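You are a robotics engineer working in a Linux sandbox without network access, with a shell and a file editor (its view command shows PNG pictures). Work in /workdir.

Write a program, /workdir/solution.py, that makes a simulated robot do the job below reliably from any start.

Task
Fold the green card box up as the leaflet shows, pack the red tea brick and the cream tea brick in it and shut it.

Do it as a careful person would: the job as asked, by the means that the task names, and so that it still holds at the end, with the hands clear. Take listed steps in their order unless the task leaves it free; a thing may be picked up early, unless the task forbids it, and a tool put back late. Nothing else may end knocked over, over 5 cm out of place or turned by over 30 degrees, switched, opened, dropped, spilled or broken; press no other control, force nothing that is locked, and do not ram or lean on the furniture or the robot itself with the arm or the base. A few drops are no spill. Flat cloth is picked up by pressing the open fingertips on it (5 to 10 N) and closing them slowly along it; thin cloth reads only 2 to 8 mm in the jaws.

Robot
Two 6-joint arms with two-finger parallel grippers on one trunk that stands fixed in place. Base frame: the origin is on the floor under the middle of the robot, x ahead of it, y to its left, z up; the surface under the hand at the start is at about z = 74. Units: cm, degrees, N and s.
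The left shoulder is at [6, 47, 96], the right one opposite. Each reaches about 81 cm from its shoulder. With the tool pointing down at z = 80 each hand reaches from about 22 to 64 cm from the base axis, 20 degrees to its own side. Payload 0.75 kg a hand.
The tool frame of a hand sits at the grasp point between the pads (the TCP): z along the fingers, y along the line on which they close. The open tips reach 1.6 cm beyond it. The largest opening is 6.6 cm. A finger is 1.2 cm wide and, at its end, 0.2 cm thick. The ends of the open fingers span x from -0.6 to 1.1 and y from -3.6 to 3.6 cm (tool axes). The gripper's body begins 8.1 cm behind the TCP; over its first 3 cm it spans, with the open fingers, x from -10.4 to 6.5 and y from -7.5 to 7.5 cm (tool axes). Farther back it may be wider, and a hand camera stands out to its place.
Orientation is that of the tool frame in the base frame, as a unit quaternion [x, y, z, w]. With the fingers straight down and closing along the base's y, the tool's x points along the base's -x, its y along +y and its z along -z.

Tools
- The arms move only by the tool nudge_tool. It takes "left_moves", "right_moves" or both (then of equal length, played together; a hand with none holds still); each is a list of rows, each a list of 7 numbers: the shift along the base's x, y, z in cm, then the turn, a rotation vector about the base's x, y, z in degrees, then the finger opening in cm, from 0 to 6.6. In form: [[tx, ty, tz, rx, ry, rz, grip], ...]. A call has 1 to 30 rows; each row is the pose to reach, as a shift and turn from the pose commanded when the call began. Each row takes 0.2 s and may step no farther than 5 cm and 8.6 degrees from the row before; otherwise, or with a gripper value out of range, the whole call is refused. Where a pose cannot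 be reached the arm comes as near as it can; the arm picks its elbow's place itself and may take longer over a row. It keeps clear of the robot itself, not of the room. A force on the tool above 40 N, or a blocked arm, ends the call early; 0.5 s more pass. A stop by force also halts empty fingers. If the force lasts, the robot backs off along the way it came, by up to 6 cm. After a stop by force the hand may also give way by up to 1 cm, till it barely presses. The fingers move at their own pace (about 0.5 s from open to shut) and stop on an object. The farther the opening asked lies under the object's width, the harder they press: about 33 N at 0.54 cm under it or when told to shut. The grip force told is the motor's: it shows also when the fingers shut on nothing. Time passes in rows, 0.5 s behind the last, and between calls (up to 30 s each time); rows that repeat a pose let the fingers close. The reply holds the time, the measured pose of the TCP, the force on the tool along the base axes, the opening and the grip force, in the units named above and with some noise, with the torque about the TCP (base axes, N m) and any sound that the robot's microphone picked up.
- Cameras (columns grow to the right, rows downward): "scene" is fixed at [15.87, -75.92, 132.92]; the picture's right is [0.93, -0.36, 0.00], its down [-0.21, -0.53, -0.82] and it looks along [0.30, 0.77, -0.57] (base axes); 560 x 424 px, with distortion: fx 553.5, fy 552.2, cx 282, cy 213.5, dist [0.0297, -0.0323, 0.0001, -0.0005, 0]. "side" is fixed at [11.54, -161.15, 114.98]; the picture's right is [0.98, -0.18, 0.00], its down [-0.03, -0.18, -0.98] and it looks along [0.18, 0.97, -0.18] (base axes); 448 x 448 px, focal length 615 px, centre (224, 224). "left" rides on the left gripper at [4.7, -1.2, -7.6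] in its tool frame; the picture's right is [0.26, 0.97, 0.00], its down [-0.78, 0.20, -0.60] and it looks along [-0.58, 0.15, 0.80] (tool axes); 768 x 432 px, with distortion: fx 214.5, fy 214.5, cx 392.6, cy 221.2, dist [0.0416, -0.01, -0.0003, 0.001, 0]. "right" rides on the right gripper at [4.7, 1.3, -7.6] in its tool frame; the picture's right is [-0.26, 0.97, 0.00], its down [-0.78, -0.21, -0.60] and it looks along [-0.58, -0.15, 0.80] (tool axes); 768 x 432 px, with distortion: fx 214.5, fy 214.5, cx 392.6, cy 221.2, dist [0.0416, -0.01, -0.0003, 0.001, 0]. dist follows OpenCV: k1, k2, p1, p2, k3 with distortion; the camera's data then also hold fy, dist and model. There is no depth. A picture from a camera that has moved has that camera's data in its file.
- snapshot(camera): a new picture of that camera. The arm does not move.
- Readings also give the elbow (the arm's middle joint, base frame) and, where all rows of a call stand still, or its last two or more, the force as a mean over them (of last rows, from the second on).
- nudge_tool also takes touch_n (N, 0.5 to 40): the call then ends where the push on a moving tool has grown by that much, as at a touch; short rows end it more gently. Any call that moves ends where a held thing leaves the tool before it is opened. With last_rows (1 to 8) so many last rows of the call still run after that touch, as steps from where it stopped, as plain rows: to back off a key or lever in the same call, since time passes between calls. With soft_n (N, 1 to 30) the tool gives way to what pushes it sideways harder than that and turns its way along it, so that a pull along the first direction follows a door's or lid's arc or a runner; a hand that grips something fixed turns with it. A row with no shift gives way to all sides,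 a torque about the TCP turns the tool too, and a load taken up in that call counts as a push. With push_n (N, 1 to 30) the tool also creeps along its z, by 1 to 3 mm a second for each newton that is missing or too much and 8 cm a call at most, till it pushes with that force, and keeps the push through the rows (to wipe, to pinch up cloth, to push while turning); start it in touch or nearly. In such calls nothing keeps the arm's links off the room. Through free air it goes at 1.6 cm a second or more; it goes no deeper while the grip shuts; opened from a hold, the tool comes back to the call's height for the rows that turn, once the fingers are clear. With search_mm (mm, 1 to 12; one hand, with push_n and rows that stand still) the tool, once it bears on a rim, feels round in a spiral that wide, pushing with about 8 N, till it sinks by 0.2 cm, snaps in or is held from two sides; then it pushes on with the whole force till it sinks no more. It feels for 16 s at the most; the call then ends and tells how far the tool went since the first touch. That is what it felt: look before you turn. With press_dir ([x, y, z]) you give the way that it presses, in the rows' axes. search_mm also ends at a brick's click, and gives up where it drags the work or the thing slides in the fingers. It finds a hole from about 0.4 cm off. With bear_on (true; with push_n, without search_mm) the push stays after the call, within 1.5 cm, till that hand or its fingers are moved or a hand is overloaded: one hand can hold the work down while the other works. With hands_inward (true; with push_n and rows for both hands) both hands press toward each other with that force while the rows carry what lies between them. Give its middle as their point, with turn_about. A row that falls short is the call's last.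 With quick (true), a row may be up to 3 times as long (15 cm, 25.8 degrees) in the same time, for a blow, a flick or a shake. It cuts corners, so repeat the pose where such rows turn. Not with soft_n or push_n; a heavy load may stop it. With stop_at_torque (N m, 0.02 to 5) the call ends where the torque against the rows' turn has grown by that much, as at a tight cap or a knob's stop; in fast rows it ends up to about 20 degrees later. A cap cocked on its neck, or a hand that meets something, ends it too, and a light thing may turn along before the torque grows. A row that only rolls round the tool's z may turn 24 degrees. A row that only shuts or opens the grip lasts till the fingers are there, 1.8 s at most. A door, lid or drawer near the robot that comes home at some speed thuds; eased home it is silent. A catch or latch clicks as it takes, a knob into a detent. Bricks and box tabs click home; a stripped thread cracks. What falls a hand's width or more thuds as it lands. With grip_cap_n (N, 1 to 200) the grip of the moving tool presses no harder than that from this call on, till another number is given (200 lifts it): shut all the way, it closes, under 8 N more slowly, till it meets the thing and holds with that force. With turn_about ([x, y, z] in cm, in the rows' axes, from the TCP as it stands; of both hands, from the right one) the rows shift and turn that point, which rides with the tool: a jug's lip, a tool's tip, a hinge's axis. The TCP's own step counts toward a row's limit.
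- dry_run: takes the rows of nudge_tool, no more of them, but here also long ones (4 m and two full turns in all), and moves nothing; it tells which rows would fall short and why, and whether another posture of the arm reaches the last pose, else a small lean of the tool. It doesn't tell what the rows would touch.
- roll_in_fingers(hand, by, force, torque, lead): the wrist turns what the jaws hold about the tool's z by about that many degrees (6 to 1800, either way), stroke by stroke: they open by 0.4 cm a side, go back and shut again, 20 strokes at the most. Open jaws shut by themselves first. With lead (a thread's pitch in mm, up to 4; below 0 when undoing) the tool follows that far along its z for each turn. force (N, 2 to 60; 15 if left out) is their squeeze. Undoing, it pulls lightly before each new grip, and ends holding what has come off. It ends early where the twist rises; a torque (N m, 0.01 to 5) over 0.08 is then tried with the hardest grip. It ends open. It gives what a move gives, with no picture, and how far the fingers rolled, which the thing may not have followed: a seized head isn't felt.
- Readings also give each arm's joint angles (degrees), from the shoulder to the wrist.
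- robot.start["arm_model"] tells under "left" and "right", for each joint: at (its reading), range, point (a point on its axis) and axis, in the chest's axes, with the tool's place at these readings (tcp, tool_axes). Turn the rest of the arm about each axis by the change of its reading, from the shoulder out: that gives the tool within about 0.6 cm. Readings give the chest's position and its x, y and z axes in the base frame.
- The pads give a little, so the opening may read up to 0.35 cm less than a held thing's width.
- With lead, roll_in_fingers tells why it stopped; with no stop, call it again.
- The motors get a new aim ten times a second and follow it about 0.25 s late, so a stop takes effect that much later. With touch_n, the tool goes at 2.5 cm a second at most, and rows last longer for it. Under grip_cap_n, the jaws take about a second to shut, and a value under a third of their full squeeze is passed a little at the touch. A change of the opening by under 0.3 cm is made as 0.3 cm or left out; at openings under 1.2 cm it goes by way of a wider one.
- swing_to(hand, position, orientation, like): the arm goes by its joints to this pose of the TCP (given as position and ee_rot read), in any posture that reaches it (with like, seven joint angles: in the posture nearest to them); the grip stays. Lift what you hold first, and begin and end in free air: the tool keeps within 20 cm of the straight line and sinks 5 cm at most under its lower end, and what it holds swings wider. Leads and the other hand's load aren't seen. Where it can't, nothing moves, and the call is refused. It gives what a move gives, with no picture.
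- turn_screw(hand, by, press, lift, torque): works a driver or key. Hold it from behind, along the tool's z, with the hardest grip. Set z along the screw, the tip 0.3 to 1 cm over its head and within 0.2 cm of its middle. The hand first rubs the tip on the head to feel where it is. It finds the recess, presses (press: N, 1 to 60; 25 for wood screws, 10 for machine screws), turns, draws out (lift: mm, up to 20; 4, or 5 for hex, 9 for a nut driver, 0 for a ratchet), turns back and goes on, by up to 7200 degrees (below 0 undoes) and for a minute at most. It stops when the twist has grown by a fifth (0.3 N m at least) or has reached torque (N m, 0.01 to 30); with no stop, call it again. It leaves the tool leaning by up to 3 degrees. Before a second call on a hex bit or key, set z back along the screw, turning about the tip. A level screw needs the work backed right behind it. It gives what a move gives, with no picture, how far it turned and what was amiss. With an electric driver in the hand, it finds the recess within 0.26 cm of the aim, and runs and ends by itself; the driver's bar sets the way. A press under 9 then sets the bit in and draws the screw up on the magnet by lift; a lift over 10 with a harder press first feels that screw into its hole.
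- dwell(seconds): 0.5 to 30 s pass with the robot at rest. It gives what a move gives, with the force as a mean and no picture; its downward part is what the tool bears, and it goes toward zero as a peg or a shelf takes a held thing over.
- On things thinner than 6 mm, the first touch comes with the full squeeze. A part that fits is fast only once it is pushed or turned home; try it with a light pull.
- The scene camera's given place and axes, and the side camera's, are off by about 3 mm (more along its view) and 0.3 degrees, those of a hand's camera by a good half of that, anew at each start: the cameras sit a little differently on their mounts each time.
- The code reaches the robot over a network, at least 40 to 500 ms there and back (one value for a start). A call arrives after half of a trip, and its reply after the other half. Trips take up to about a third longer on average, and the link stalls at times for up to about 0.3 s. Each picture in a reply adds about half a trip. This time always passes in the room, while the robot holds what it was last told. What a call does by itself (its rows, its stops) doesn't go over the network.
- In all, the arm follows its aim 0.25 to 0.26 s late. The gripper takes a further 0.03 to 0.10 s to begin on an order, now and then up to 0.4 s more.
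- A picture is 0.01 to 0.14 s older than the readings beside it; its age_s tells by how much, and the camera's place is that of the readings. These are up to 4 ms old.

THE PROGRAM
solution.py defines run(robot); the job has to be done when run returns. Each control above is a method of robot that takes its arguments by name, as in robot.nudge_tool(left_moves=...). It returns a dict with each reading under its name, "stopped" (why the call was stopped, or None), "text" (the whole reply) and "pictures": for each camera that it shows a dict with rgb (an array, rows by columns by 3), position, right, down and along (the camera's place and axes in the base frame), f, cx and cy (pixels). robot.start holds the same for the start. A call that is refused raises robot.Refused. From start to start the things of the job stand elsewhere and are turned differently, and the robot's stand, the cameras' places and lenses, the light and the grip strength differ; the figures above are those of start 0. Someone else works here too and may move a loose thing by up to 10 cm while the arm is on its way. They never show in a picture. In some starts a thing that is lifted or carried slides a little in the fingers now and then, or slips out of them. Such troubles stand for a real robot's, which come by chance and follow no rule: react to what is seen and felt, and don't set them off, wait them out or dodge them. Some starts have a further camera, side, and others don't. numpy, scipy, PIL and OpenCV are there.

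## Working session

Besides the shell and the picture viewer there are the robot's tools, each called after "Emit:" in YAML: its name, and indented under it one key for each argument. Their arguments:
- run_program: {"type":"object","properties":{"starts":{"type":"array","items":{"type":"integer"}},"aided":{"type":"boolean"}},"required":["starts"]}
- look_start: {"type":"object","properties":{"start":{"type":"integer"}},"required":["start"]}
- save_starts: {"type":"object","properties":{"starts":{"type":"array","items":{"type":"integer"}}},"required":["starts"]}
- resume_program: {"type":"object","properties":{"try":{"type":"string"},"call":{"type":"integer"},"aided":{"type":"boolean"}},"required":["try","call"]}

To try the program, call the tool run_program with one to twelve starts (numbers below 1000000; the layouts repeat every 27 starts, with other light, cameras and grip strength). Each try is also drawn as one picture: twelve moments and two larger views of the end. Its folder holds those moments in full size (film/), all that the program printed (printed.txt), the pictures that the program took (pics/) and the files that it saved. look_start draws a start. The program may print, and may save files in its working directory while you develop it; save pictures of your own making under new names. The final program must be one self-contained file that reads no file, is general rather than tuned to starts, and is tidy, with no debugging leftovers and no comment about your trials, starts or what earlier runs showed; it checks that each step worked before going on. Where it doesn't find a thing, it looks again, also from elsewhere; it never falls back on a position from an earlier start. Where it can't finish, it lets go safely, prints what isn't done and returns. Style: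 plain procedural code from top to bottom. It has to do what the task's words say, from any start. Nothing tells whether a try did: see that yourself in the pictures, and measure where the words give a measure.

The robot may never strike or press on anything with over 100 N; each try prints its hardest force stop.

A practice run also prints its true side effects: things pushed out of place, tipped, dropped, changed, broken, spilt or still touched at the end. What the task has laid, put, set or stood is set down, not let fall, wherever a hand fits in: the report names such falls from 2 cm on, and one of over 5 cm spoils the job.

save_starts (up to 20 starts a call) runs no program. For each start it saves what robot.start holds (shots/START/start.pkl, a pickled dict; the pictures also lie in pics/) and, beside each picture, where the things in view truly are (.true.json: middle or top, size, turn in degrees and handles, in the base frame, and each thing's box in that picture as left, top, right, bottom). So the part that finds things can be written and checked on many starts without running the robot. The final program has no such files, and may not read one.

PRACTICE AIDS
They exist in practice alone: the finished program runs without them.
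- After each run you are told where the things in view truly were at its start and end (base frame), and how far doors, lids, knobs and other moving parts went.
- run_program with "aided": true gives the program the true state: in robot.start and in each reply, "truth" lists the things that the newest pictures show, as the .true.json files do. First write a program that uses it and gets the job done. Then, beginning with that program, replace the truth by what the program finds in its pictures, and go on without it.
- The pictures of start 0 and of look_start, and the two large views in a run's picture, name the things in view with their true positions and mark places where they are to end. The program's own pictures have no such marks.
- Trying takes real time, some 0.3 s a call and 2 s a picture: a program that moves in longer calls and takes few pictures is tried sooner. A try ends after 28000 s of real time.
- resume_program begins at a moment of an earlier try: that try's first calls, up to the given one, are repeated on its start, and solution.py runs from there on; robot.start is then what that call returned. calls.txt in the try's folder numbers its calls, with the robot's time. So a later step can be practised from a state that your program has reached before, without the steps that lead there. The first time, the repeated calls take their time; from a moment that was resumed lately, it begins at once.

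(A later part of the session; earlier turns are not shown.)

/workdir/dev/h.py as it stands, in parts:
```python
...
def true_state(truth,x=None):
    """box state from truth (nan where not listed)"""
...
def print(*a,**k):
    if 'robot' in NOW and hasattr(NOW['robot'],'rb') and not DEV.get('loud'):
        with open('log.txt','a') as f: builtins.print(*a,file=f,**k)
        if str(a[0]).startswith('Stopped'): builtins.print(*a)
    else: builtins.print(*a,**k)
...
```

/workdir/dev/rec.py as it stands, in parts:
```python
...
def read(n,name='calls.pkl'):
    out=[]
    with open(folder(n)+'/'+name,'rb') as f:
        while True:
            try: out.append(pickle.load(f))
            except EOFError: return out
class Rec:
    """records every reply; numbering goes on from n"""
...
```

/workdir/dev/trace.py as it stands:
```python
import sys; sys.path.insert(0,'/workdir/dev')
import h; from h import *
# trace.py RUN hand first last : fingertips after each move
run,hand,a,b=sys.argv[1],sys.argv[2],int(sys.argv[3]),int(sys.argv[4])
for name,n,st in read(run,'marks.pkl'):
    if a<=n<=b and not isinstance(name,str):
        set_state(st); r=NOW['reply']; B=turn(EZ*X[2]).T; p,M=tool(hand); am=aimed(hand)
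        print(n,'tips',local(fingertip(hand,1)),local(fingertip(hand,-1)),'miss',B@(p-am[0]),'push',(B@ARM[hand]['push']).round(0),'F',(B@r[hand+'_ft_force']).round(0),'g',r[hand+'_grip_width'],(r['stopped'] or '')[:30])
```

Emit:
resume_program:
  try: "072_start20"
  call: 537
  aided: true

```text
start 20: the program ran to its end; ended at 1471 s after 151 calls; force stops 0; side effects: none; picture: runs/073_start20/film.png
truly, at the start (base frame, cm): green card box middle [40.9, 8.6, 74.1], turned 14.0 degrees; tea brick middle [40.4, -22.4, 74.8], turned -54.0 degrees; green card box inside top [40.9, 8.8, 74.3], turned 14.0 degrees; tea brick middle [54.5, -25.3, 74.8], turned -113.0 degrees; green card box inner wall middle [44.2, -4.7, 74.1], turned to 0.0 degrees (shut 90.0, open 0.0); green card box left side middle [31.5, 6.4, 74.1], turned to 0.0 degrees (shut 90.0, open 0.0); green card box left front ear middle [33.7, -2.5, 74.1], turned to -0.0 degrees (shut 90.0, open 0.0); green card box wall top middle [43.6, -2.4, 74.1], turned to -0.0 degrees (shut 90.0, open 0.0); green card box left back ear middle [29.4, 15.0, 74.1], turned to 0.0 degrees (shut 90.0, open 0.0); green card box front wall middle [43.1, -0.1, 74.1], turned to -0.0 degrees (shut 90.0, open 0.0); green card box back wall middle [38.8, 17.4, 74.1], turned to -0.0 degrees (shut 90.0, open 0.0); green card box left lid wing middle [28.3, 23.8, 74.1], turned to 0.0 degrees (shut 90.0, open 0.0); green card box right front ear middle [52.5, 2.1, 74.1], turned to -0.0 degrees (shut 90.0, open 0.0); green card box lid middle [36.8, 25.6, 74.1], turned to 0.0 degrees (shut 90.0, open 0.0); green card box right side middle [50.4, 10.9, 74.1], turned to 0.0 degrees (shut 90.0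, open 0.0); green card box right back ear middle [48.3, 19.6, 74.1], turned to 0.0 degrees (shut 90.0, open 0.0)
truly, at the end (base frame, cm): green card box middle [43.2, 6.0, 74.1], turned 19.0 degrees; tea brick middle [41.8, 9.6, 75.1], turned 18.0 degrees; green card box inside top [43.2, 6.1, 74.3], turned 19.0 degrees; tea brick middle [43.7, 4.3, 75.1], turned -162.0 degrees; green card box left back ear middle [36.1, 10.5, 76.2], turned to 89.3 degrees (shut 90.0, open 0.0); green card box back wall middle [41.0, 12.6, 76.2], turned to 86.9 degrees (shut 90.0, open 0.0); green card box right back ear middle [46.1, 13.9, 76.2], turned to 89.3 degrees (shut 90.0, open 0.0); green card box lid middle [43.0, 6.6, 78.2], turned to 93.1 degrees (shut 90.0, open 0.0); green card box left lid wing middle [36.3, 4.1, 76.7], turned to 91.1 degrees (shut 90.0, open 0.0); green card box left side middle [36.0, 3.5, 76.2], turned to 89.6 degrees (shut 90.0, open 0.0); green card box right lid wing middle [49.8, 8.7, 76.7], turned to 94.2 degrees (shut 90.0, open 0.0); green card box right side middle [50.5, 8.4, 76.2], turned to 89.6 degrees (shut 90.0, open 0.0); green card box left front ear middle [40.6, -1.9, 76.2], turned to 89.5 degrees (shut 90.0, open 0.0); green card box wall top middle [45.4, -0.3, 78.3], turned to 81.4 degrees (shut 90.0, open 0.0); green card box lid flap middle [45.1, 0.5, 76.6], turned to 86.3 degrees (shut 90.0, open 0.0); green card box inner wall middle [45.3, 0.1, 76.3], turned to 97.5 degrees (shut 90.0, open 0.0)
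truly, parts that move: green card box inner wall turns from 90 (shut) to 0 (open) degrees: 0 at the start, 0 to 100.9 on the way, 97.5 at the end; green card box left side turns from 90 (shut) to 0 (open) degrees: 0 at the start, 0 to 139.6 on the way, 89.6 at the end; green card box left front ear turns from 90 (shut) to 0 (open) degrees: -0 at the start, -11.2 to 144.3 on the way, 89.5 at the end; green card box wall top turns from 90 (shut) to 0 (open) degrees: -0 at the start, -0.2 to 111 on the way, 81.4 at the end; green card box left back ear turns from 90 (shut) to 0 (open) degrees: 0 at the start, -11.2 to 147 on the way, 89.3 at the end; green card box front wall turns from 90 (shut) to 0 (open) degrees: -0 at the start, -2.5 to 91.2 on the way, 89.3 at the end; green card box back wall turns from 90 (shut) to 0 (open) degrees: -0 at the start, -0.3 to 90.7 on the way, 86.9 at the end; green card box left lid wing turns from 90 (shut) to 0 (open) degrees: 0 at the start, 0 to 154.5 on the way, 91.1 at the end
```

```bash
cd /workdir && cat runs/073_start20/log.txt
```

```text
== mark raise the back wall call 537
#540 r 172/190 d(0.6,0.4,0.2) at(45.9,7.7,-72) front=89 top=80[83] inner=99 s+=88 fe+=90 be+=87 s-=89 fe-=90 be-=87 w-=92
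#545 l 100/111 flap=67 w+=95
#553 lift lid g 0.2 is nan/11/62
#558 l 106/131 d(0.4,0.4,-0.0) flap=64
#560 l 157/172 back=25
#563 back up is 91/17/nan
#570 l 186/246 unmet w+ back=47[51] lid=6[0]
#572 l 200/247 unmet w-
#575 l 211/279 w-=91
== mark pack the red brick call 575
#579 brick red 0.75 [ 40.9 -22.2 126. ] d(0.5,0.2,0)
slide [ 46.05   7.71 -72.25] -> [ 44.   5. -55.] left side- (-1, 0)
#582 l 165/186
#589 l 169/194 at(44.0,5.0,-55)
#592 r 228/260
carry red [ 40.95 -22.15 -54.  ] -> [42.37  7.38 34.9 ] right (1, 25, 0) 1.1
#594 brick red 0.90 [ 41.1 -22.2 126. ] d(0.7,0.2,0)
grasp 4.33
#608 brick red 0.62 [41.9  7.5 34. ] d(0.6,0.4,0)
== mark pack the cream brick call 608
#611 brick cream 0.79 [ 55.3 -24.9  66. ] d(0.8,0.4,-1)
#613 r 205/252 d(0.6,0.4,0.2) back=44[49]
carry cream [ 55.3  -24.85  66.  ] -> [45.01  3.54 33.47] right (-1, 25, 0) 1.1
#615 brick cream 0.61 [ 55.4 -24.9  66. ] d(0.9,0.4,-1)
grasp 4.33
#627 brick cream 0.58 [45.   3.5 34. ] d(0.8,0.4,1)
== mark shut the lid call 627
slide [ 43.8    5.37 -56.53] -> [ 44.   7. -70.] left side- (-1, 0)
#630 l 165/190 be-=85
#639 l 168/193 at(43.9,6.8,-70)
#642 r 83/86
#646 l 79/102
#649 back up is 91/11/64
#656 beside is 91/66/64
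#663 pushed [ 5.46 -0.5   6.86] is 91/61/129
#669 down [ 5.4  -0.7   4.93] is 91/68/131
#671 off is 86/82/91
#677 pressed is 90/93/87
see_lid [(149, array([86., 94.])), (134, array([93., 84.])), (-36, array([55., 56.]))]
#687 l 151/155 back=87 lid=93 flap=86 be-=89[85]
```

View /workdir/runs/073_start20/film.png

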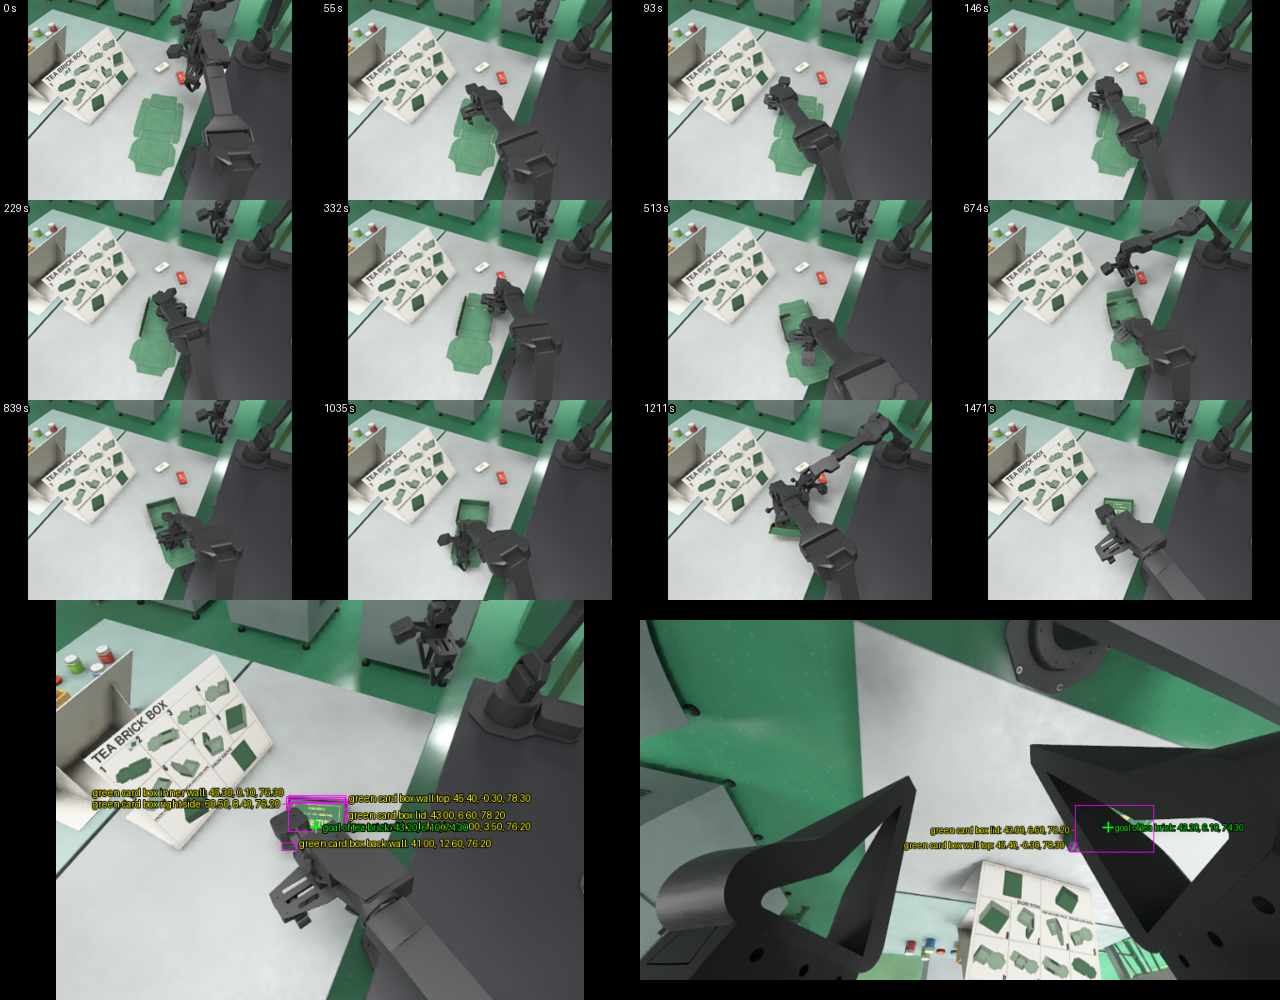

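```bash
cd /workdir && cat > solution.py <<'E'
import sys; sys.path.insert(0,'/workdir/dev')
import h
def run(robot):
    h.run(h.Rec(robot))
E
df -h /workdir | tail -1; du -sh runs; free -m | head -2
```

```text
/dev/vda        252G  4.0G   78G   5% /
2.4G	runs
               total        used        free      shared  buff/cache   available
Mem:            3984         343        3657          13         210        3640
```

Emit:
run_program:
  starts: [27,30,33,44,51,39]
  aided: true

```text
start 27: the program ran to its end; ended at 1689 s after 769 calls; force stops 1, the hardest at 40 N; side effects: none; picture: runs/074_start27/film.png
truly, at the start (base frame, cm): green card box middle [45.2, 8.4, 74.1], turned 165.0 degrees; tea brick middle [38.1, -31.0, 74.8], turned -2.0 degrees; green card box inside top [45.1, 8.3, 74.3], turned 165.0 degrees; tea brick middle [57.0, -30.6, 74.8], turned 46.0 degrees; green card box right back ear middle [33.5, 2.4, 74.1], turned to 0.0 degrees (shut 90.0, open 0.0); green card box right side middle [35.8, 11.0, 74.1], turned to 0.0 degrees (shut 90.0, open 0.0); green card box lid flap middle [38.5, -16.1, 74.1], turned to 0.0 degrees (shut 90.0, open 0.0); green card box right lid wing middle [32.1, -6.3, 74.1], turned to 0.0 degrees (shut 90.0, open 0.0); green card box lid middle [40.6, -8.4, 74.1], turned to 0.0 degrees (shut 90.0, open 0.0); green card box back wall middle [42.8, -0.2, 74.1], turned to -0.0 degrees (shut 90.0, open 0.0); green card box right front ear middle [38.3, 19.8, 74.1], turned to -0.0 degrees (shut 90.0, open 0.0); green card box left lid wing middle [48.9, -10.9, 74.1], turned to 0.0 degrees (shut 90.0, open 0.0); green card box front wall middle [47.6, 17.1, 74.1], turned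 to -0.0 degrees (shut 90.0, open 0.0); green card box wall top middle [48.2, 19.4, 74.1], turned to -0.0 degrees (shut 90.0, open 0.0); green card box left back ear middle [52.2, -2.7, 74.1], turned to 0.0 degrees (shut 90.0, open 0.0); green card box inner wall middle [48.8, 21.7, 74.1], turned to 0.0 degrees (shut 90.0, open 0.0)
truly, at the end (base frame, cm): green card box middle [46.7, 3.7, 74.1], turned 19.0 degrees; tea brick middle [45.9, 6.5, 75.1], turned 19.0 degrees; green card box inside top [46.6, 3.8, 74.3], turned 19.0 degrees; tea brick middle [47.0, 2.1, 75.1], turned 18.0 degrees; green card box left back ear middle [39.5, 8.2, 76.2], turned to 89.5 degrees (shut 90.0, open 0.0); green card box back wall middle [44.4, 10.3, 76.2], turned to 87.1 degrees (shut 90.0, open 0.0); green card box right back ear middle [49.6, 11.7, 76.2], turned to 89.3 degrees (shut 90.0, open 0.0); green card box lid middle [46.5, 4.3, 77.9], turned to 95.7 degrees (shut 90.0, open 0.0); green card box left lid wing middle [39.7, 1.8, 76.4], turned to 89.2 degrees (shut 90.0, open 0.0); green card box left front ear middle [44.0, -4.2, 76.2], turned to 89.5 degrees (shut 90.0, open 0.0); green card box left side middle [39.5, 1.2, 76.2], turned to 89.7 degrees (shut 90.0, open 0.0); green card box wall top middle [48.9, -2.6, 78.3], turned to 82.7 degrees (shut 90.0, open 0.0); green card box right lid wing middle [53.3, 6.5, 76.4], turned to 92.4 degrees (shut 90.0, open 0.0); green card box right side middle [53.9, 6.2, 76.2], turned to 89.7 degrees (shut 90.0, open 0.0); green card box front wall middle [49.0, -2.9, 76.2], turned to 89.3 degrees (shut 90.0, open 0.0); green card box inner wall middle [48.7, -2.2, 76.3], turned to 96.2 degrees (shut 90.0, open 0.0)
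truly, parts that move: green card box right back ear turns from 90 (shut) to 0 (open) degrees: 0 at the start, 0 to 146.6 on the way, 89.3 at the end; green card box right side turns from 90 (shut) to 0 (open) degrees: 0 at the start, 0 to 131.5 on the way, 89.7 at the end; green card box lid flap turns from 90 (shut) to 0 (open) degrees: 0 at the start, 0 to 126.7 on the way, 83.8 at the end; green card box right lid wing turns from 90 (shut) to 0 (open) degrees: 0 at the start, 0 to 159.4 on the way, 92.4 at the end; green card box lid turns from 90 (shut) to 0 (open) degrees: 0 at the start, -0.1 to 95.7 on the way, 95.7 at the end; green card box back wall turns from 90 (shut) to 0 (open) degrees: -0 at the start, -0.3 to 90.7 on the way, 87.1 at the end; green card box right front ear turns from 90 (shut) to 0 (open) degrees: -0 at the start, -0 to 146.8 on the way, 89.5 at the end; green card box left lid wing turns from 90 (shut) to 0 (open) degrees: 0 at the start, 0 to 158.1 on the way, 89.2 at the end

start 30: the program ran to its end; ended at 601 s after 372 calls; force stops 0; side effects: none; picture: runs/074_start30/film.png
truly, at the start (base frame, cm): green card box middle [45.7, 4.0, 74.1], turned -22.0 degrees; tea brick middle [48.5, -24.6, 74.8], turned 149.0 degrees; green card box inside top [45.8, 4.1, 74.3], turned -22.0 degrees; tea brick middle [63.7, -20.3, 74.8], turned -175.0 degrees; green card box left side middle [36.7, 7.6, 74.1], turned to 0.0 degrees (shut 90.0, open 0.0); green card box left front ear middle [33.3, -0.8, 74.1], turned to -0.0 degrees (shut 90.0, open 0.0); green card box left back ear middle [40.1, 15.9, 74.1], turned to 0.0 degrees (shut 90.0, open 0.0); green card box inner wall middle [40.5, -8.7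, 74.1], turned to 0.0 degrees (shut 90.0, open 0.0); green card box front wall middle [42.3, -4.3, 74.1], turned to -0.0 degrees (shut 90.0, open 0.0); green card box back wall middle [49.1, 12.3, 74.1], turned to -0.0 degrees (shut 90.0, open 0.0); green card box wall top middle [41.4, -6.6, 74.1], turned to -0.0 degrees (shut 90.0, open 0.0); green card box right front ear middle [51.2, -8.2, 74.1], turned to -0.0 degrees (shut 90.0, open 0.0); green card box left lid wing middle [44.3, 23.6, 74.1], turned to 0.0 degrees (shut 90.0, open 0.0); green card box lid middle [52.3, 20.1, 74.1], turned to 0.0 degrees (shut 90.0, open 0.0); green card box right side middle [54.7, 0.3, 74.1], turned to 0.0 degrees (shut 90.0, open 0.0); green card box right back ear middle [58.1, 8.5, 74.1], turned to 0.0 degrees (shut 90.0, open 0.0)
truly, at the end (base frame, cm): green card box middle [41.4, -0.7, 74.2], turned -25.0 degrees; tea brick middle [48.5, -24.6, 74.8], turned 149.0 degrees; green card box inside top [41.4, -0.5, 74.3], turned -25.0 degrees; tea brick middle [63.7, -20.3, 74.8], turned -175.0 degrees; green card box left lid wing middle [40.9, 19.0, 74.2], turned to 0.0 degrees (shut 90.0, open 0.0); green card box inner wall middle [35.6, -13.1, 74.2], turned to -0.0 degrees (shut 90.0, open 0.0); green card box left back ear middle [37.9, 10.8, 76.2], turned to -0.1 degrees (shut 90.0, open 0.0); green card box wall top middle [36.6, -11.0, 74.2], turned to -0.0 degrees (shut 90.0, open 0.0); green card box left front ear middle [30.3, -5.6, 76.2], turned to -0.1 degrees (shut 90.0, open 0.0); green card box front wall middle [37.6, -8.8, 74.2], turned to 0.2 degrees (shut 90.0, open 0.0); green card box right front ear middle [46.3, -13.0, 74.2], turned to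 0.1 degrees (shut 90.0, open 0.0); green card box lid flap middle [52.1, 22.4, 74.2], turned to 0.0 degrees (shut 90.0, open 0.0); green card box lid middle [48.7, 15.1, 74.2], turned to -0.0 degrees (shut 90.0, open 0.0); green card box left side middle [34.2, 2.7, 76.2], turned to 81.6 degrees (shut 90.0, open 0.0); green card box back wall middle [45.2, 7.5, 74.2], turned to 0.0 degrees (shut 90.0, open 0.0); green card box right side middle [50.2, -4.8, 74.2], turned to 0.1 degrees (shut 90.0, open 0.0)
truly, parts that move: green card box left side turns from 90 (shut) to 0 (open) degrees: 0 at the start, 0 to 138.2 on the way, 81.6 at the end; green card box left front ear turns from 90 (shut) to 0 (open) degrees: -0 at the start, -8.2 to -0 on the way, -0.1 at the end; green card box left back ear turns from 90 (shut) to 0 (open) degrees: 0 at the start, -8.2 to 0 on the way, -0.1 at the end; green card box inner wall turns from 90 (shut) to 0 (open) degrees: 0 at the start, 0 to 0 on the way, -0 at the end; green card box front wall turns from 90 (shut) to 0 (open) degrees: -0 at the start, -0 to 0.2 on the way, 0.2 at the end; green card box back wall turns from 90 (shut) to 0 (open) degrees: -0 at the start, -0 to 0.1 on the way, 0 at the end; green card box wall top turns from 90 (shut) to 0 (open) degrees: -0 at the start, -0 to -0 on the way, -0 at the end; green card box right front ear turns from 90 (shut) to 0 (open) degrees: -0 at the start, -0 to 0.1 on the way, 0.1 at the end
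Stopped: the side+ is not up. Not done: fold the sides up, fold the ears in, make the front wall, fold the wings and the flap, raise the back wall, pack the red brick, pack the cream brick, shut the lid.

start 33: the program ran to its end; ended at 1129 s after 624 calls; force stops 1, the hardest at 44 N; side effects: none; picture: runs/074_start33/film.png
truly, at the start (base frame, cm): green card box middle [37.2, 11.6, 74.1], turned 43.0 degrees; tea brick middle [59.1, 7.7, 74.8], turned -122.0 degrees; green card box inside top [37.1, 11.7, 74.3], turned 43.0 degrees; tea brick middle [57.8, -11.5, 74.8], turned 39.0 degrees; green card box left front ear middle [36.2, -1.7, 74.1], turned to -0.0 degrees (shut 90.0, open 0.0); green card box left side middle [30.0, 5.0, 74.1], turned to 0.0 degrees (shut 90.0, open 0.0); green card box back wall middle [31.1, 18.2, 74.1], turned to -0.0 degrees (shut 90.0, open 0.0); green card box right back ear middle [38.3, 24.7, 74.1], turned to 0.0 degrees (shut 90.0, open 0.0); green card box wall top middle [44.9, 3.2, 74.1], turned to -0.0 degrees (shut 90.0, open 0.0); green card box right side middle [44.3, 18.1, 74.1], turned to 0.0 degrees (shut 90.0, open 0.0); green card box inner wall middle [46.5, 1.5, 74.1], turned to 0.0 degrees (shut 90.0, open 0.0); green card box front wall middle [43.3, 5.0, 74.1], turned to -0.0 degrees (shut 90.0, open 0.0); green card box lid middle [25.4, 24.4, 74.1], turned to 0.0 degrees (shut 90.0, open 0.0); green card box right lid wing middle [31.7, 30.5, 74.1], turned to 0.0 degrees (shut 90.0, open 0.0); green card box left back ear middle [24.0, 11.6, 74.1], turned to 0.0 degrees (shut 90.0, open 0.0); green card box right front ear middle [50.5, 11.4, 74.1], turned to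 -0.0 degrees (shut 90.0, open 0.0)
truly, at the end (base frame, cm): green card box middle [38.9, 8.3, 74.2], turned 34.0 degrees; tea brick middle [59.1, 7.7, 74.8], turned -122.0 degrees; green card box inside top [38.8, 8.4, 74.3], turned 34.0 degrees; tea brick middle [57.8, -11.5, 74.8], turned 39.0 degrees; green card box lid flap middle [24.6, 29.4, 74.2], turned to -0.0 degrees (shut 90.0, open 0.0); green card box right lid wing middle [36.2, 27.8, 74.2], turned to 0.0 degrees (shut 90.0, open 0.0); green card box lid middle [29.1, 22.7, 74.2], turned to 0.0 degrees (shut 90.0, open 0.0); green card box right back ear middle [39.8, 17.0, 76.5], turned to 86.4 degrees (shut 90.0, open 0.0); green card box left lid wing middle [21.8, 18.1, 74.2], turned to 0.1 degrees (shut 90.0, open 0.0); green card box back wall middle [33.9, 15.7, 74.2], turned to -0.0 degrees (shut 90.0, open 0.0); green card box left back ear middle [30.0, 10.4, 76.9], turned to 86.4 degrees (shut 90.0, open 0.0); green card box right side middle [45.5, 12.8, 76.2], turned to 82.1 degrees (shut 90.0, open 0.0); box leaflet middle [57.1, 50.4, 87.3], turned -37.0 degrees; green card box left side middle [31.9, 3.6, 76.1], turned to 68.5 degrees (shut 90.0, open 0.0); green card box inner wall middle [43.5, 1.5, 79.9], turned to 7.8 degrees (shut 90.0, open 0.0); green card box left front ear middle [37.7, -0.6, 77.0], turned to 87.4 degrees (shut 90.0, open 0.0)
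truly, parts that move: green card box left front ear turns from 90 (shut) to 0 (open) degrees: -0 at the start, -0 to 146.7 on the way, 87.4 at the end; green card box left side turns from 90 (shut) to 0 (open) degrees: 0 at the start, 0 to 116.1 on the way, 68.5 at the end; green card box back wall turns from 90 (shut) to 0 (open) degrees: -0 at the start, -0.9 to 0.3 on the way, -0 at the end; green card box right back ear turns from 90 (shut) to 0 (open) degrees: 0 at the start, -7.4 to 146.5 on the way, 86.4 at the end; green card box wall top turns from 90 (shut) to 0 (open) degrees: -0 at the start, -0.2 to 113.5 on the way, 56.9 at the end; green card box right side turns from 90 (shut) to 0 (open) degrees: 0 at the start, 0 to 137.8 on the way, 82.1 at the end; green card box inner wall turns from 90 (shut) to 0 (open) degrees: 0 at the start, 0 to 20.3 on the way, 7.8 at the end; green card box front wall turns from 90 (shut) to 0 (open) degrees: -0 at the start, -2.1 to 91.7 on the way, 52.8 at the end
Stopped: the front wall is not locked. Not done: make the front wall, fold the wings and the flap, raise the back wall, pack the red brick, pack the cream brick, shut the lid.

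start 44: the program ran to its end; ended at 1187 s after 633 calls; force stops 0; side effects: none; picture: runs/074_start44/film.png
truly, at the start (base frame, cm): green card box middle [37.7, 22.0, 74.1], turned 174.0 degrees; tea brick middle [56.4, -13.1, 74.8], turned 75.0 degrees; green card box inside top [37.7, 21.8, 74.3], turned 174.0 degrees; tea brick middle [52.7, -0.5, 74.8], turned 59.0 degrees; green card box back wall middle [36.8, 13.1, 74.1], turned to -0.0 degrees (shut 90.0, open 0.0); green card box right side middle [28.0, 22.9, 74.1], turned to 0.0 degrees (shut 90.0, open 0.0); green card box right back ear middle [27.2, 14.1, 74.1], turned to 0.0 degrees (shut 90.0, open 0.0); green card box left side middle [47.4, 21.1, 74.1], turned to 0.0 degrees (shut 90.0, open 0.0); green card box front wall middle [38.6, 30.9, 74.1], turned to -0.0 degrees (shut 90.0, open 0.0); green card box left back ear middle [46.5, 12.2, 74.1], turned to 0.0 degrees (shut 90.0, open 0.0); green card box wall top middle [38.8, 33.3, 74.1], turned to -0.0 degrees (shut 90.0, open 0.0); green card box right front ear middle [28.9, 32.0, 74.1], turned to -0.0 degrees (shut 90.0, open 0.0); green card box lid middle [36.0, 4.7, 74.1], turned to 0.0 degrees (shut 90.0, open 0.0); green card box left front ear middle [48.2, 30.2, 74.1], turned to -0.0 degrees (shut 90.0, open 0.0); green card box inner wall middle [39.0, 35.7, 74.1], turned to 0.0 degrees (shut 90.0, open 0.0); green card box right lid wing middle [27.3, 5.2, 74.1], turned to 0.0 degrees (shut 90.0, open 0.0)
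truly, at the end (base frame, cm): green card box middle [42.9, 7.7, 74.1], turned 21.0 degrees; tea brick middle [46.1, -1.3, 74.8], turned 21.0 degrees; green card box inside top [42.8, 7.8, 74.3], turned 21.0 degrees; tea brick middle [42.8, 6.2, 75.1], turned 21.0 degrees; green card box back wall middle [40.3, 14.2, 76.2], turned to 87.0 degrees (shut 90.0, open 0.0); green card box left back ear middle [35.5, 11.9, 76.2], turned to 89.3 degrees (shut 90.0, open 0.0); green card box right back ear middle [45.4, 15.8, 76.2], turned to 89.3 degrees (shut 90.0, open 0.0); box leaflet middle [55.4, 44.2, 87.3], turned -47.0 degrees; green card box lid middle [42.6, 8.3, 78.1], turned to 94.3 degrees (shut 90.0, open 0.0); green card box left lid wing middle [36.1, 5.5, 76.6], turned to 95.4 degrees (shut 90.0, open 0.0); green card box left side middle [35.7, 4.9, 76.2], turned to 89.6 degrees (shut 90.0, open 0.0); green card box right lid wing middle [49.4, 10.7, 76.6], turned to 91.2 degrees (shut 90.0, open 0.0); green card box right side middle [50.0, 10.5, 76.2], turned to 89.6 degrees (shut 90.0, open 0.0); green card box wall top middle [45.3, 1.5, 78.3], turned to 84.1 degrees (shut 90.0, open 0.0); green card box left front ear middle [40.5, -0.3, 76.2], turned to 89.5 degrees (shut 90.0, open 0.0); green card box lid flap middle [45.0, 2.3, 76.3], turned to 85.2 degrees (shut 90.0, open 0.0)
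truly, parts that move: green card box back wall turns from 90 (shut) to 0 (open) degrees: -0 at the start, -1 to 90.7 on the way, 87 at the end; green card box right side turns from 90 (shut) to 0 (open) degrees: 0 at the start, 0 to 135.2 on the way, 89.6 at the end; green card box right back ear turns from 90 (shut) to 0 (open) degrees: 0 at the start, -1.8 to 147.4 on the way, 89.3 at the end; green card box left side turns from 90 (shut) to 0 (open) degrees: 0 at the start, 0 to 138 on the way, 89.6 at the end; green card box front wall turns from 90 (shut) to 0 (open) degrees: -0 at the start, -2 to 91.5 on the way, 89.3 at the end; green card box left back ear turns from 90 (shut) to 0 (open) degrees: 0 at the start, -7.8 to 146.7 on the way, 89.3 at the end; green card box wall top turns from 90 (shut) to 0 (open) degrees: -0 at the start, -0.2 to 108.5 on the way, 84.1 at the end; green card box right front ear turns from 90 (shut) to 0 (open) degrees: -0 at the start, -1.8 to 145.2 on the way, 89.5 at the end

start 51: the program ran to its end; ended at 1326 s after 705 calls; force stops 1, the hardest at 43 N; side effects: none; picture: runs/074_start51/film.png
truly, at the start (base frame, cm): green card box middle [48.9, -3.0, 74.1], turned 25.0 degrees; tea brick middle [35.5, -26.2, 74.8], turned 158.0 degrees; green card box inside top [48.8, -2.9, 74.3], turned 25.0 degrees; tea brick middle [54.3, -29.6, 74.8], turned 145.0 degrees; green card box left lid wing middle [33.6, 9.4, 74.1], turned to 0.0 degrees (shut 90.0, open 0.0); green card box left back ear middle [36.4, 1.0, 74.1], turned to 0.0 degrees (shut 90.0, open 0.0); green card box left front ear middle [44.0, -15.4, 74.1], turned to -0.0 degrees (shut 90.0, open 0.0); green card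 box lid middle [41.6, 12.8, 74.1], turned to 0.0 degrees (shut 90.0, open 0.0); green card box left side middle [40.1, -7.1, 74.1], turned to 0.0 degrees (shut 90.0, open 0.0); green card box back wall middle [45.1, 5.1, 74.1], turned to -0.0 degrees (shut 90.0, open 0.0); green card box lid flap middle [38.2, 20.1, 74.1], turned to 0.0 degrees (shut 90.0, open 0.0); green card box inner wall middle [54.7, -15.5, 74.1], turned to 0.0 degrees (shut 90.0, open 0.0); green card box wall top middle [53.7, -13.3, 74.1], turned to -0.0 degrees (shut 90.0, open 0.0); green card box front wall middle [52.7, -11.2, 74.1], turned to -0.0 degrees (shut 90.0, open 0.0); green card box right lid wing middle [49.4, 16.7, 74.1], turned to 0.0 degrees (shut 90.0, open 0.0); green card box right back ear middle [54.0, 9.1, 74.1], turned to 0.0 degrees (shut 90.0, open 0.0)
truly, at the end (base frame, cm): green card box middle [45.0, 5.3, 74.1], turned 25.0 degrees; tea brick middle [43.4, 8.9, 75.1], turned 24.0 degrees; green card box inside top [45.0, 5.5, 74.3], turned 25.0 degrees; tea brick middle [45.5, 3.8, 75.1], turned -156.0 degrees; green card box back wall middle [42.1, 11.7, 76.2], turned to 87.0 degrees (shut 90.0, open 0.0); green card box left back ear middle [37.4, 9.0, 76.2], turned to 89.3 degrees (shut 90.0, open 0.0); green card box right back ear middle [47.1, 13.6, 76.2], turned to 89.3 degrees (shut 90.0, open 0.0); green card box lid middle [44.7, 6.0, 78.1], turned to 94.6 degrees (shut 90.0, open 0.0); green card box left lid wing middle [38.4, 2.7, 76.5], turned to 91.6 degrees (shut 90.0, open 0.0); green card box left side middle [38.1, 2.1, 76.2], turned to 89.6 degrees (shut 90.0, open 0.0); green card box right lid wing middle [51.3, 8.8, 76.5], turned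 to 90.8 degrees (shut 90.0, open 0.0); green card box right side middle [52.0, 8.6, 76.2], turned to 89.6 degrees (shut 90.0, open 0.0); green card box left front ear middle [43.2, -2.8, 76.2], turned to 89.5 degrees (shut 90.0, open 0.0); green card box wall top middle [47.9, -0.7, 78.3], turned to 84.7 degrees (shut 90.0, open 0.0); green card box lid flap middle [47.5, 0.1, 76.3], turned to 84.9 degrees (shut 90.0, open 0.0); green card box inner wall middle [47.7, -0.3, 76.3], turned to 94.2 degrees (shut 90.0, open 0.0)
truly, parts that move: green card box left lid wing turns from 90 (shut) to 0 (open) degrees: 0 at the start, 0 to 155.4 on the way, 91.6 at the end; green card box left back ear turns from 90 (shut) to 0 (open) degrees: 0 at the start, -6.6 to 146.6 on the way, 89.3 at the end; green card box left front ear turns from 90 (shut) to 0 (open) degrees: -0 at the start, -6.6 to 144.5 on the way, 89.5 at the end; green card box lid turns from 90 (shut) to 0 (open) degrees: 0 at the start, -0.4 to 94.7 on the way, 94.6 at the end; green card box left side turns from 90 (shut) to 0 (open) degrees: 0 at the start, 0 to 137.5 on the way, 89.6 at the end; green card box back wall turns from 90 (shut) to 0 (open) degrees: -0 at the start, -1.1 to 90.9 on the way, 87 at the end; green card box lid flap turns from 90 (shut) to 0 (open) degrees: 0 at the start, 0 to 126.9 on the way, 84.9 at the end; green card box inner wall turns from 90 (shut) to 0 (open) degrees: 0 at the start, 0 to 103.7 on the way, 94.2 at the end

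start 39: the program ran to its end; ended at 465 s after 203 calls; force stops 0; side effects: none; picture: runs/074_start39/film.png
truly, at the start (base frame, cm): green card box middle [31.3, 13.3, 74.1], turned 56.0 degrees; tea brick middle [51.8, -3.8, 74.8], turned 111.0 degrees; green card box inside top [31.2, 13.4, 74.3], turned 56.0 degrees; tea brick middle [55.3, 10.6, 74.8], turned -129.0 degrees; green card box left front ear middle [33.5, 0.1, 74.1], turned to -0.0 degrees (shut 90.0, open 0.0); green card box left side middle [25.9, 5.2, 74.1], turned to 0.0 degrees (shut 90.0, open 0.0); green card box inner wall middle [42.7, 5.6, 74.1], turned to 0.0 degrees (shut 90.0, open 0.0); green card box wall top middle [40.7, 6.9, 74.1], turned to -0.0 degrees (shut 90.0, open 0.0); green card box front wall middle [38.8, 8.2, 74.1], turned to -0.0 degrees (shut 90.0, open 0.0); box leaflet middle [61.9, 37.9, 87.3], turned -62.0 degrees; green card box left back ear middle [18.5, 10.3, 74.1], turned to 0.0 degrees (shut 90.0, open 0.0); green card box right side middle [36.8, 21.3, 74.1], turned to 0.0 degrees (shut 90.0, open 0.0); green card box right back ear middle [29.4, 26.3, 74.1], turned to 0.0 degrees (shut 90.0, open 0.0); green card box right front ear middle [44.3, 16.2, 74.1], turned to -0.0 degrees (shut 90.0, open 0.0); green card box back wall middle [23.9, 18.3, 74.1], turned to -0.0 degrees (shut 90.0, open 0.0); green card box right lid wing middle [21.6, 30.4, 74.1], turned to 0.0 degrees (shut 90.0, open 0.0)
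truly, at the end (base frame, cm): green card box middle [34.7, 17.0, 74.2], turned 58.0 degrees; tea brick middle [33.8, 38.2, 74.8], turned -18.0 degrees; green card box inside top [34.6, 17.1, 74.3], turned 58.0 degrees; tea brick middle [55.3, 10.8, 74.8], turned -131.0 degrees; green card box right back ear middle [31.9, 29.2, 75.8], turned to 0.0 degrees (shut 90.0, open 0.0); green card box right lid wing middle [24.3, 33.7, 74.2], turned to 0.0 degrees (shut 90.0, open 0.0); green card box right side middle [39.4, 24.5, 75.8], turned to 52.6 degrees (shut 90.0, open 0.0); green card box back wall middle [27.1, 21.7, 74.2], turned to -0.0 degrees (shut 90.0, open 0.0); green card box lid middle [19.9, 26.2, 74.1], turned to 0.0 degrees (shut 90.0, open 0.0); green card box left back ear middle [23.0, 15.0, 76.2], turned to -0.4 degrees (shut 90.0, open 0.0); green card box lid flap middle [13.1, 30.4, 74.2], turned to 0.0 degrees (shut 90.0, open 0.0); green card box right front ear middle [47.2, 19.7, 75.8], turned to 0.0 degrees (shut 90.0, open 0.0); green card box left side middle [30.6, 10.3, 76.2], turned to 84.1 degrees (shut 90.0, open 0.0); green card box left lid wing middle [15.1, 18.9, 74.2], turned to 0.0 degrees (shut 90.0, open 0.0); green card box front wall middle [42.4, 12.2, 74.2], turned to 0.1 degrees (shut 90.0, open 0.0); box leaflet middle [61.9, 37.9, 87.3], turned -62.0 degrees
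truly, parts that move: green card box left front ear turns from 90 (shut) to 0 (open) degrees: -0 at the start, -14.9 to 0.1 on the way, -0.4 at the end; green card box left side turns from 90 (shut) to 0 (open) degrees: 0 at the start, 0 to 141.4 on the way, 84.1 at the end; green card box inner wall turns from 90 (shut) to 0 (open) degrees: 0 at the start, 0 to 0 on the way, -0 at the end; green card box wall top turns from 90 (shut) to 0 (open) degrees: -0 at the start, -0 to -0 on the way, -0 at the end; green card box front wall turns from 90 (shut) to 0 (open) degrees: -0 at the start, -0 to 0.3 on the way, 0.1 at the end; green card box left back ear turns from 90 (shut) to 0 (open) degrees: 0 at the start, -14.9 to 0 on the way, -0.4 at the end; green card box right side turns from 90 (shut) to 0 (open) degrees: 0 at the start, 0 to 113.3 on the way, 52.6 at the end; green card box right back ear turns from 90 (shut) to 0 (open) degrees: 0 at the start, 0 to 0 on the way, 0 at the end
Stopped: there is no place for the box where the hands have room. Not done: fold the ears in, make the front wall, fold the wings and the flap, raise the back wall, pack the red brick, pack the cream brick, shut the lid.
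```

```bash
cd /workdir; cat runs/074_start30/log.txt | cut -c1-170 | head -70
```

```text
== mark find the things call 0
#14 r 179/210 d(0.6,0.3,0.2) at(46.3,4.3,-112)
#16 r 202/249
#19 r 217/243
#22 l 249/282 d(0.9,-0.0,-0.3)
#24 l 179/223
#27 l 189/204
#30 brick red 0.81 [ 49.1 -24.9 149. ] d(0.6,-0.3,0)
#32 brick cream 0.75 [ 64.2 -20.7   4. ] d(0.5,-0.4,-1)
== mark make room call 32
== mark fold the sides up call 32
drag card [-4 -6  0] left
#40 l 234/279 unmet s- at(44.2,-1.8,-112)
#43 r 214/232
#57 prise side- rest -0 a 1.2 lean -2.7 span 5.35 got (5.36, -0.2)->2.6 f 0.1 is 5
#61 r 223/244 s-=5
#63 r 207/219
#70 prise side- rest 6 a 1.6 lean -1.4 span 5.71 got (5.54, -0.14)->3.72 f 14.9 is 47
#74 r 191/202 d(0.7,0.2,-0.4) at(45.3,-1.4,-113) s-=20
#83 prise side- rest 20 a 1.9 lean -1.4 span 5.80 got (5.69, -0.12)->3.51 f 13.2 is 65
#87 r 179/192 at(46.4,-1.4,-112) s-=31
#94 prise side- rest 31 a 2.2 lean -1.4 span 5.80 got (5.15, -0.13)->2.7 f 0.1 is 110
#98 r 162/175 s-=58
drag card [-4  0  0] left
#106 l 186/218 d(0.9,-0.0,-0.4) at(44.0,-1.8,-111)
#109 r 174/186 d(0.8,0.2,-0.6)
#117 bend side- rest 59 g 2.24 f 3.7 tips [ 0.22 -4.24  0.44] [ 0.2  -6.11  1.68] want 150 is 138
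#122 r 192/209 s-=82
#124 r 148/151
#135 prise side+ rest -0 a 1.2 lean -2.3 span 5.35 got (5.3, -0.18)->2.6 f 0.0 is 0
#139 r 149/151
#151 prise side+ rest -0 a 1.2 lean -2.6 span 5.33 got (5.2, -0.22)->2.6 f 0.0 is 0
#155 r 149/151
#169 prise side+ rest 0 a 1.2 lean -2.1 span 5.36 got (4.99, -0.18)->2.6 f 0.1 is 0
#173 r 148/151 at(43.5,-1.3,-113)
#175 r 153/155
#188 prise side+ rest 0 a 1.2 lean -2.2 span 5.37 got (5.49, -0.22)->2.57 f 0.1 is 0
#192 r 152/155
#207 prise side+ rest 0 a 1.2 lean -2.2 span 5.36 got (5.17, -0.19)->2.55 f 0.0 is 0
#211 r 150/152 s-=82
#224 prise side+ rest 0 a 1.2 lean -2.3 span 5.38 got (5.23, -0.22)->2.7 f 0.0 is 0
#228 r 152/155 d(1.0,0.1,-0.2) at(42.8,-1.0,-115)
#243 prise side+ rest 0 a 1.2 lean -2.2 span 5.38 got (5.2, -0.23)->2.63 f 0.0 is 0
#247 r 155/155
#262 prise side+ rest 1 a 1.2 lean -2.1 span 5.40 got (5.2, -0.21)->2.55 f 0.1 is 0
#266 r 154/154
#281 prise side+ rest 1 a 1.3 lean -2.1 span 5.41 got (5.41, -0.2)->2.68 f 0.1 is 0
#285 r 151/154
#297 prise side+ rest 1 a 1.3 lean -1.9 span 5.41 got (5.33, -0.17)->2.68 f 0.1 is 0
#301 r 153/155
#315 prise side+ rest 1 a 1.3 lean -2.3 span 5.42 got (5.38, -0.22)->2.57 f 0.1 is 0
#319 r 151/152 s-=82[78]
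#331 prise side+ rest 2 a 1.3 lean -2.0 span 5.45 got (5.41, -0.2)->2.7 f 0.0 is 0
#335 r 153/154
#350 prise side+ rest 2 a 1.3 lean -2.1 span 5.44 got (5.25, -0.23)->2.55 f 0.0 is 0
#354 r 152/154
#367 prise side+ rest 2 a 1.3 lean -2.2 span 5.45 got (5.25, -0.21)->2.6 f 0.1 is 0
#371 r 152/157
Stopped: the side+ is not up. Not done: fold the sides up, fold the ears in, make the front wall, fold the wings and the flap, raise the back wall, pack the red brick, pa
```

```bash
cd /workdir && sed -n '/mark pack the red/,$p' runs/074_start44/log.txt | cut -c1-170; grep -h JAM runs/074_*/log.txt | cut -c1-200
```

```text
== mark pack the red brick call 529
#533 brick red 0.64 [ 56.8 -13.5  74. ] d(0.4,-0.4,-1)
slide [ 46.21   9.38 -69.77] -> [ 44.   5. -50.] left side- (-1, 0)
#536 l 169/189 be+=88
#543 l 179/191 at(44.1,5.1,-50)
#546 r 203/248
carry red [ 56.8  -13.45  74.  ] -> [42.16  7.33 40.06] right (-1, 25, 0) 1.1
#548 brick red 0.63 [ 57.  -13.4  74. ] d(0.6,-0.3,-1)
grasp 4.36
#559 brick red 0.59 [42.8  8.4 40. ] d(0.9,0.1,0)
== mark pack the cream brick call 559
#561 brick cream 0.76 [ 46.  -16.1  38. ] d(0.6,-0.1,0)
#563 r 127/195 at(36.7,15.9,-50)
carry cream [ 46.  -16.1  38. ] -> [38.13 14.19 40.22] right (1, 38, 14) -1.0
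#566 brick cream 0.72 [ 46.4 -16.   37. ] d(1.0,0.0,-1)
grasp 4.46
#575 brick cream 0.59 [37.6 14.3 42. ] d(1.0,0.1,-1)
== mark shut the lid call 575
slide [ 36.71  15.87 -49.78] -> [ 44.   7. -70.] left side- (-1, 0)
#578 l 168/191 top=84 inner=95 back=43[49]
#585 l 170/187 at(43.9,6.9,-70)
#588 r 67/91
#592 l 124/143 d(0.6,-0.1,-0.9) at(43.7,7.5,-69)
#595 back up is 91/18/61
#601 beside is 89/72/61
#608 pushed [ 5.57 -0.28  7.1 ] is 85/73/97
#614 down [ 5.39 -0.53  5.17] is 85/80/115
#616 off is 86/84/90
#622 pressed is 90/94/86
see_lid [(130, array([86., 94.])), (130, array([94., 82.])), (-4, array([69., 56.]))]
#632 l 137/151 d(0.8,-0.2,-0.6) back=87 lid=94 flap=85
JAM 619 the lid does not stay shut stopped in row 3 (right hand): the force on the tool passed its limit at 40 N (the readings are from after the stop); the commanded pose is now the measured one
JAM 617 the front wall is not locked stopped in row 2 (right hand): the force on the tool passed its limit at 44 N (the readings are from after the stop); the commanded pose is now the measured one
JAM 642 the lid does not stay shut stopped in row 2 (right hand): the force on the tool passed its limit at 43 N (the readings are from after the stop); the commanded pose is now the measured one
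```

```bash
cd /workdir && python dev/show.py 74_44 right 546 548 559 563 -s 0.7 && python - <<'E'
import sys; sys.path.insert(0,'dev')
from h import *
c=read('74_44')
for n in range(540,566):
    if c[n][0]=='snapshot': print(n,c[n][1],true_state(c[n][2]['truth'])[0][:3],[(t['centre']) for t in c[n][2]['truth'] if t['name']=='tea brick'])
E
python dev/trace.py 74_44 right 549 558
```

```text
[546, 548, 559, 563]
543 {'camera': 'left'} [ 43.28   5.26 -49.6 ] [[56.4, -13.1, 74.8], [45.4, -16.0, 74.8]]
546 {'camera': 'right'} [ 43.28   5.26 -49.6 ] [[56.4, -13.1, 74.8], [45.4, -16.0, 74.8]]
548 {'camera': 'right'} [ 43.28   5.27 -49.65] [[56.4, -13.1, 74.8], [45.4, -16.0, 74.8]]
559 {'camera': 'right'} [ 36.    15.82 -49.31] [[41.9, 8.3, 74.8], [45.4, -16.0, 74.8]]
561 {'camera': 'right'} [ 35.99  15.83 -49.42] [[41.9, 8.3, 74.8], [45.4, -16.0, 74.8]]
563 {'camera': 'right'} [ 35.99  15.81 -49.21] [[41.9, 8.3, 74.8], [45.4, -16.0, 74.8]]
549 tips [20.09 -3.72  3.12] [25.47 -0.12  3.12] miss [0.26 0.   0.01] push [0. 0. 0.] F [-1. -5.  1.] g 6.47 
550 tips [19.62 -3.72  3.1 ] [24.96 -0.07  3.12] miss [-0.23  0.02 -0.  ] push [0. 0. 0.] F [-1. -7.  1.] g 6.47 
551 tips [19.67 -3.64  0.75] [25.02 -0.01  0.79] miss [-0.18  0.08  0.16] push [0. 0. 0.] F [-1. -4.  2.] g 6.47 
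552 tips [20.45 -3.04  0.66] [24.05 -0.57  0.67] miss [-0.26  0.1   0.05] push [0. 0. 0.] F [-2. -5.  2.] g 4.36 
553 tips [-5.23 -0.13  5.5 ] [-0.87 -0.1   5.49] miss [-0.14 -0.11 -0.07] push [0. 0. 0.] F [ 3. -7. -1.] g 4.36 
554 tips [-5.04  0.02  5.57] [-0.68  0.01  5.57] miss [0.04 0.01 0.01] push [0. 0. 0.] F [ 3. -6.  0.] g 4.36 
555 tips [-5.56  1.27  4.51] [-1.24  1.26  4.42] miss [-0.47  1.15  3.55] push [ 0.  0. -2.] F [  5. -12.  23.] g 4.32 
556 tips [-5.94  1.43  4.53] [-0.92  1.42  4.4 ] miss [-0.49  1.3   3.55] push [0. 0. 0.] F [ 1.  0. 11.] g 5.02 
557 tips [-5.42 -0.04  7.48] [-0.4  -0.04  7.48] miss [-0.01 -0.04 -0.13] push [0. 0. 0.] F [ 0.  1. -3.] g 5.02 
558 tips [-6.23  0.07  7.78] [0.37 0.06 7.78] miss [-0.03  0.06  0.17] push [0. 0. 0.] F [-1.  3. -2.] g 6.6 
```

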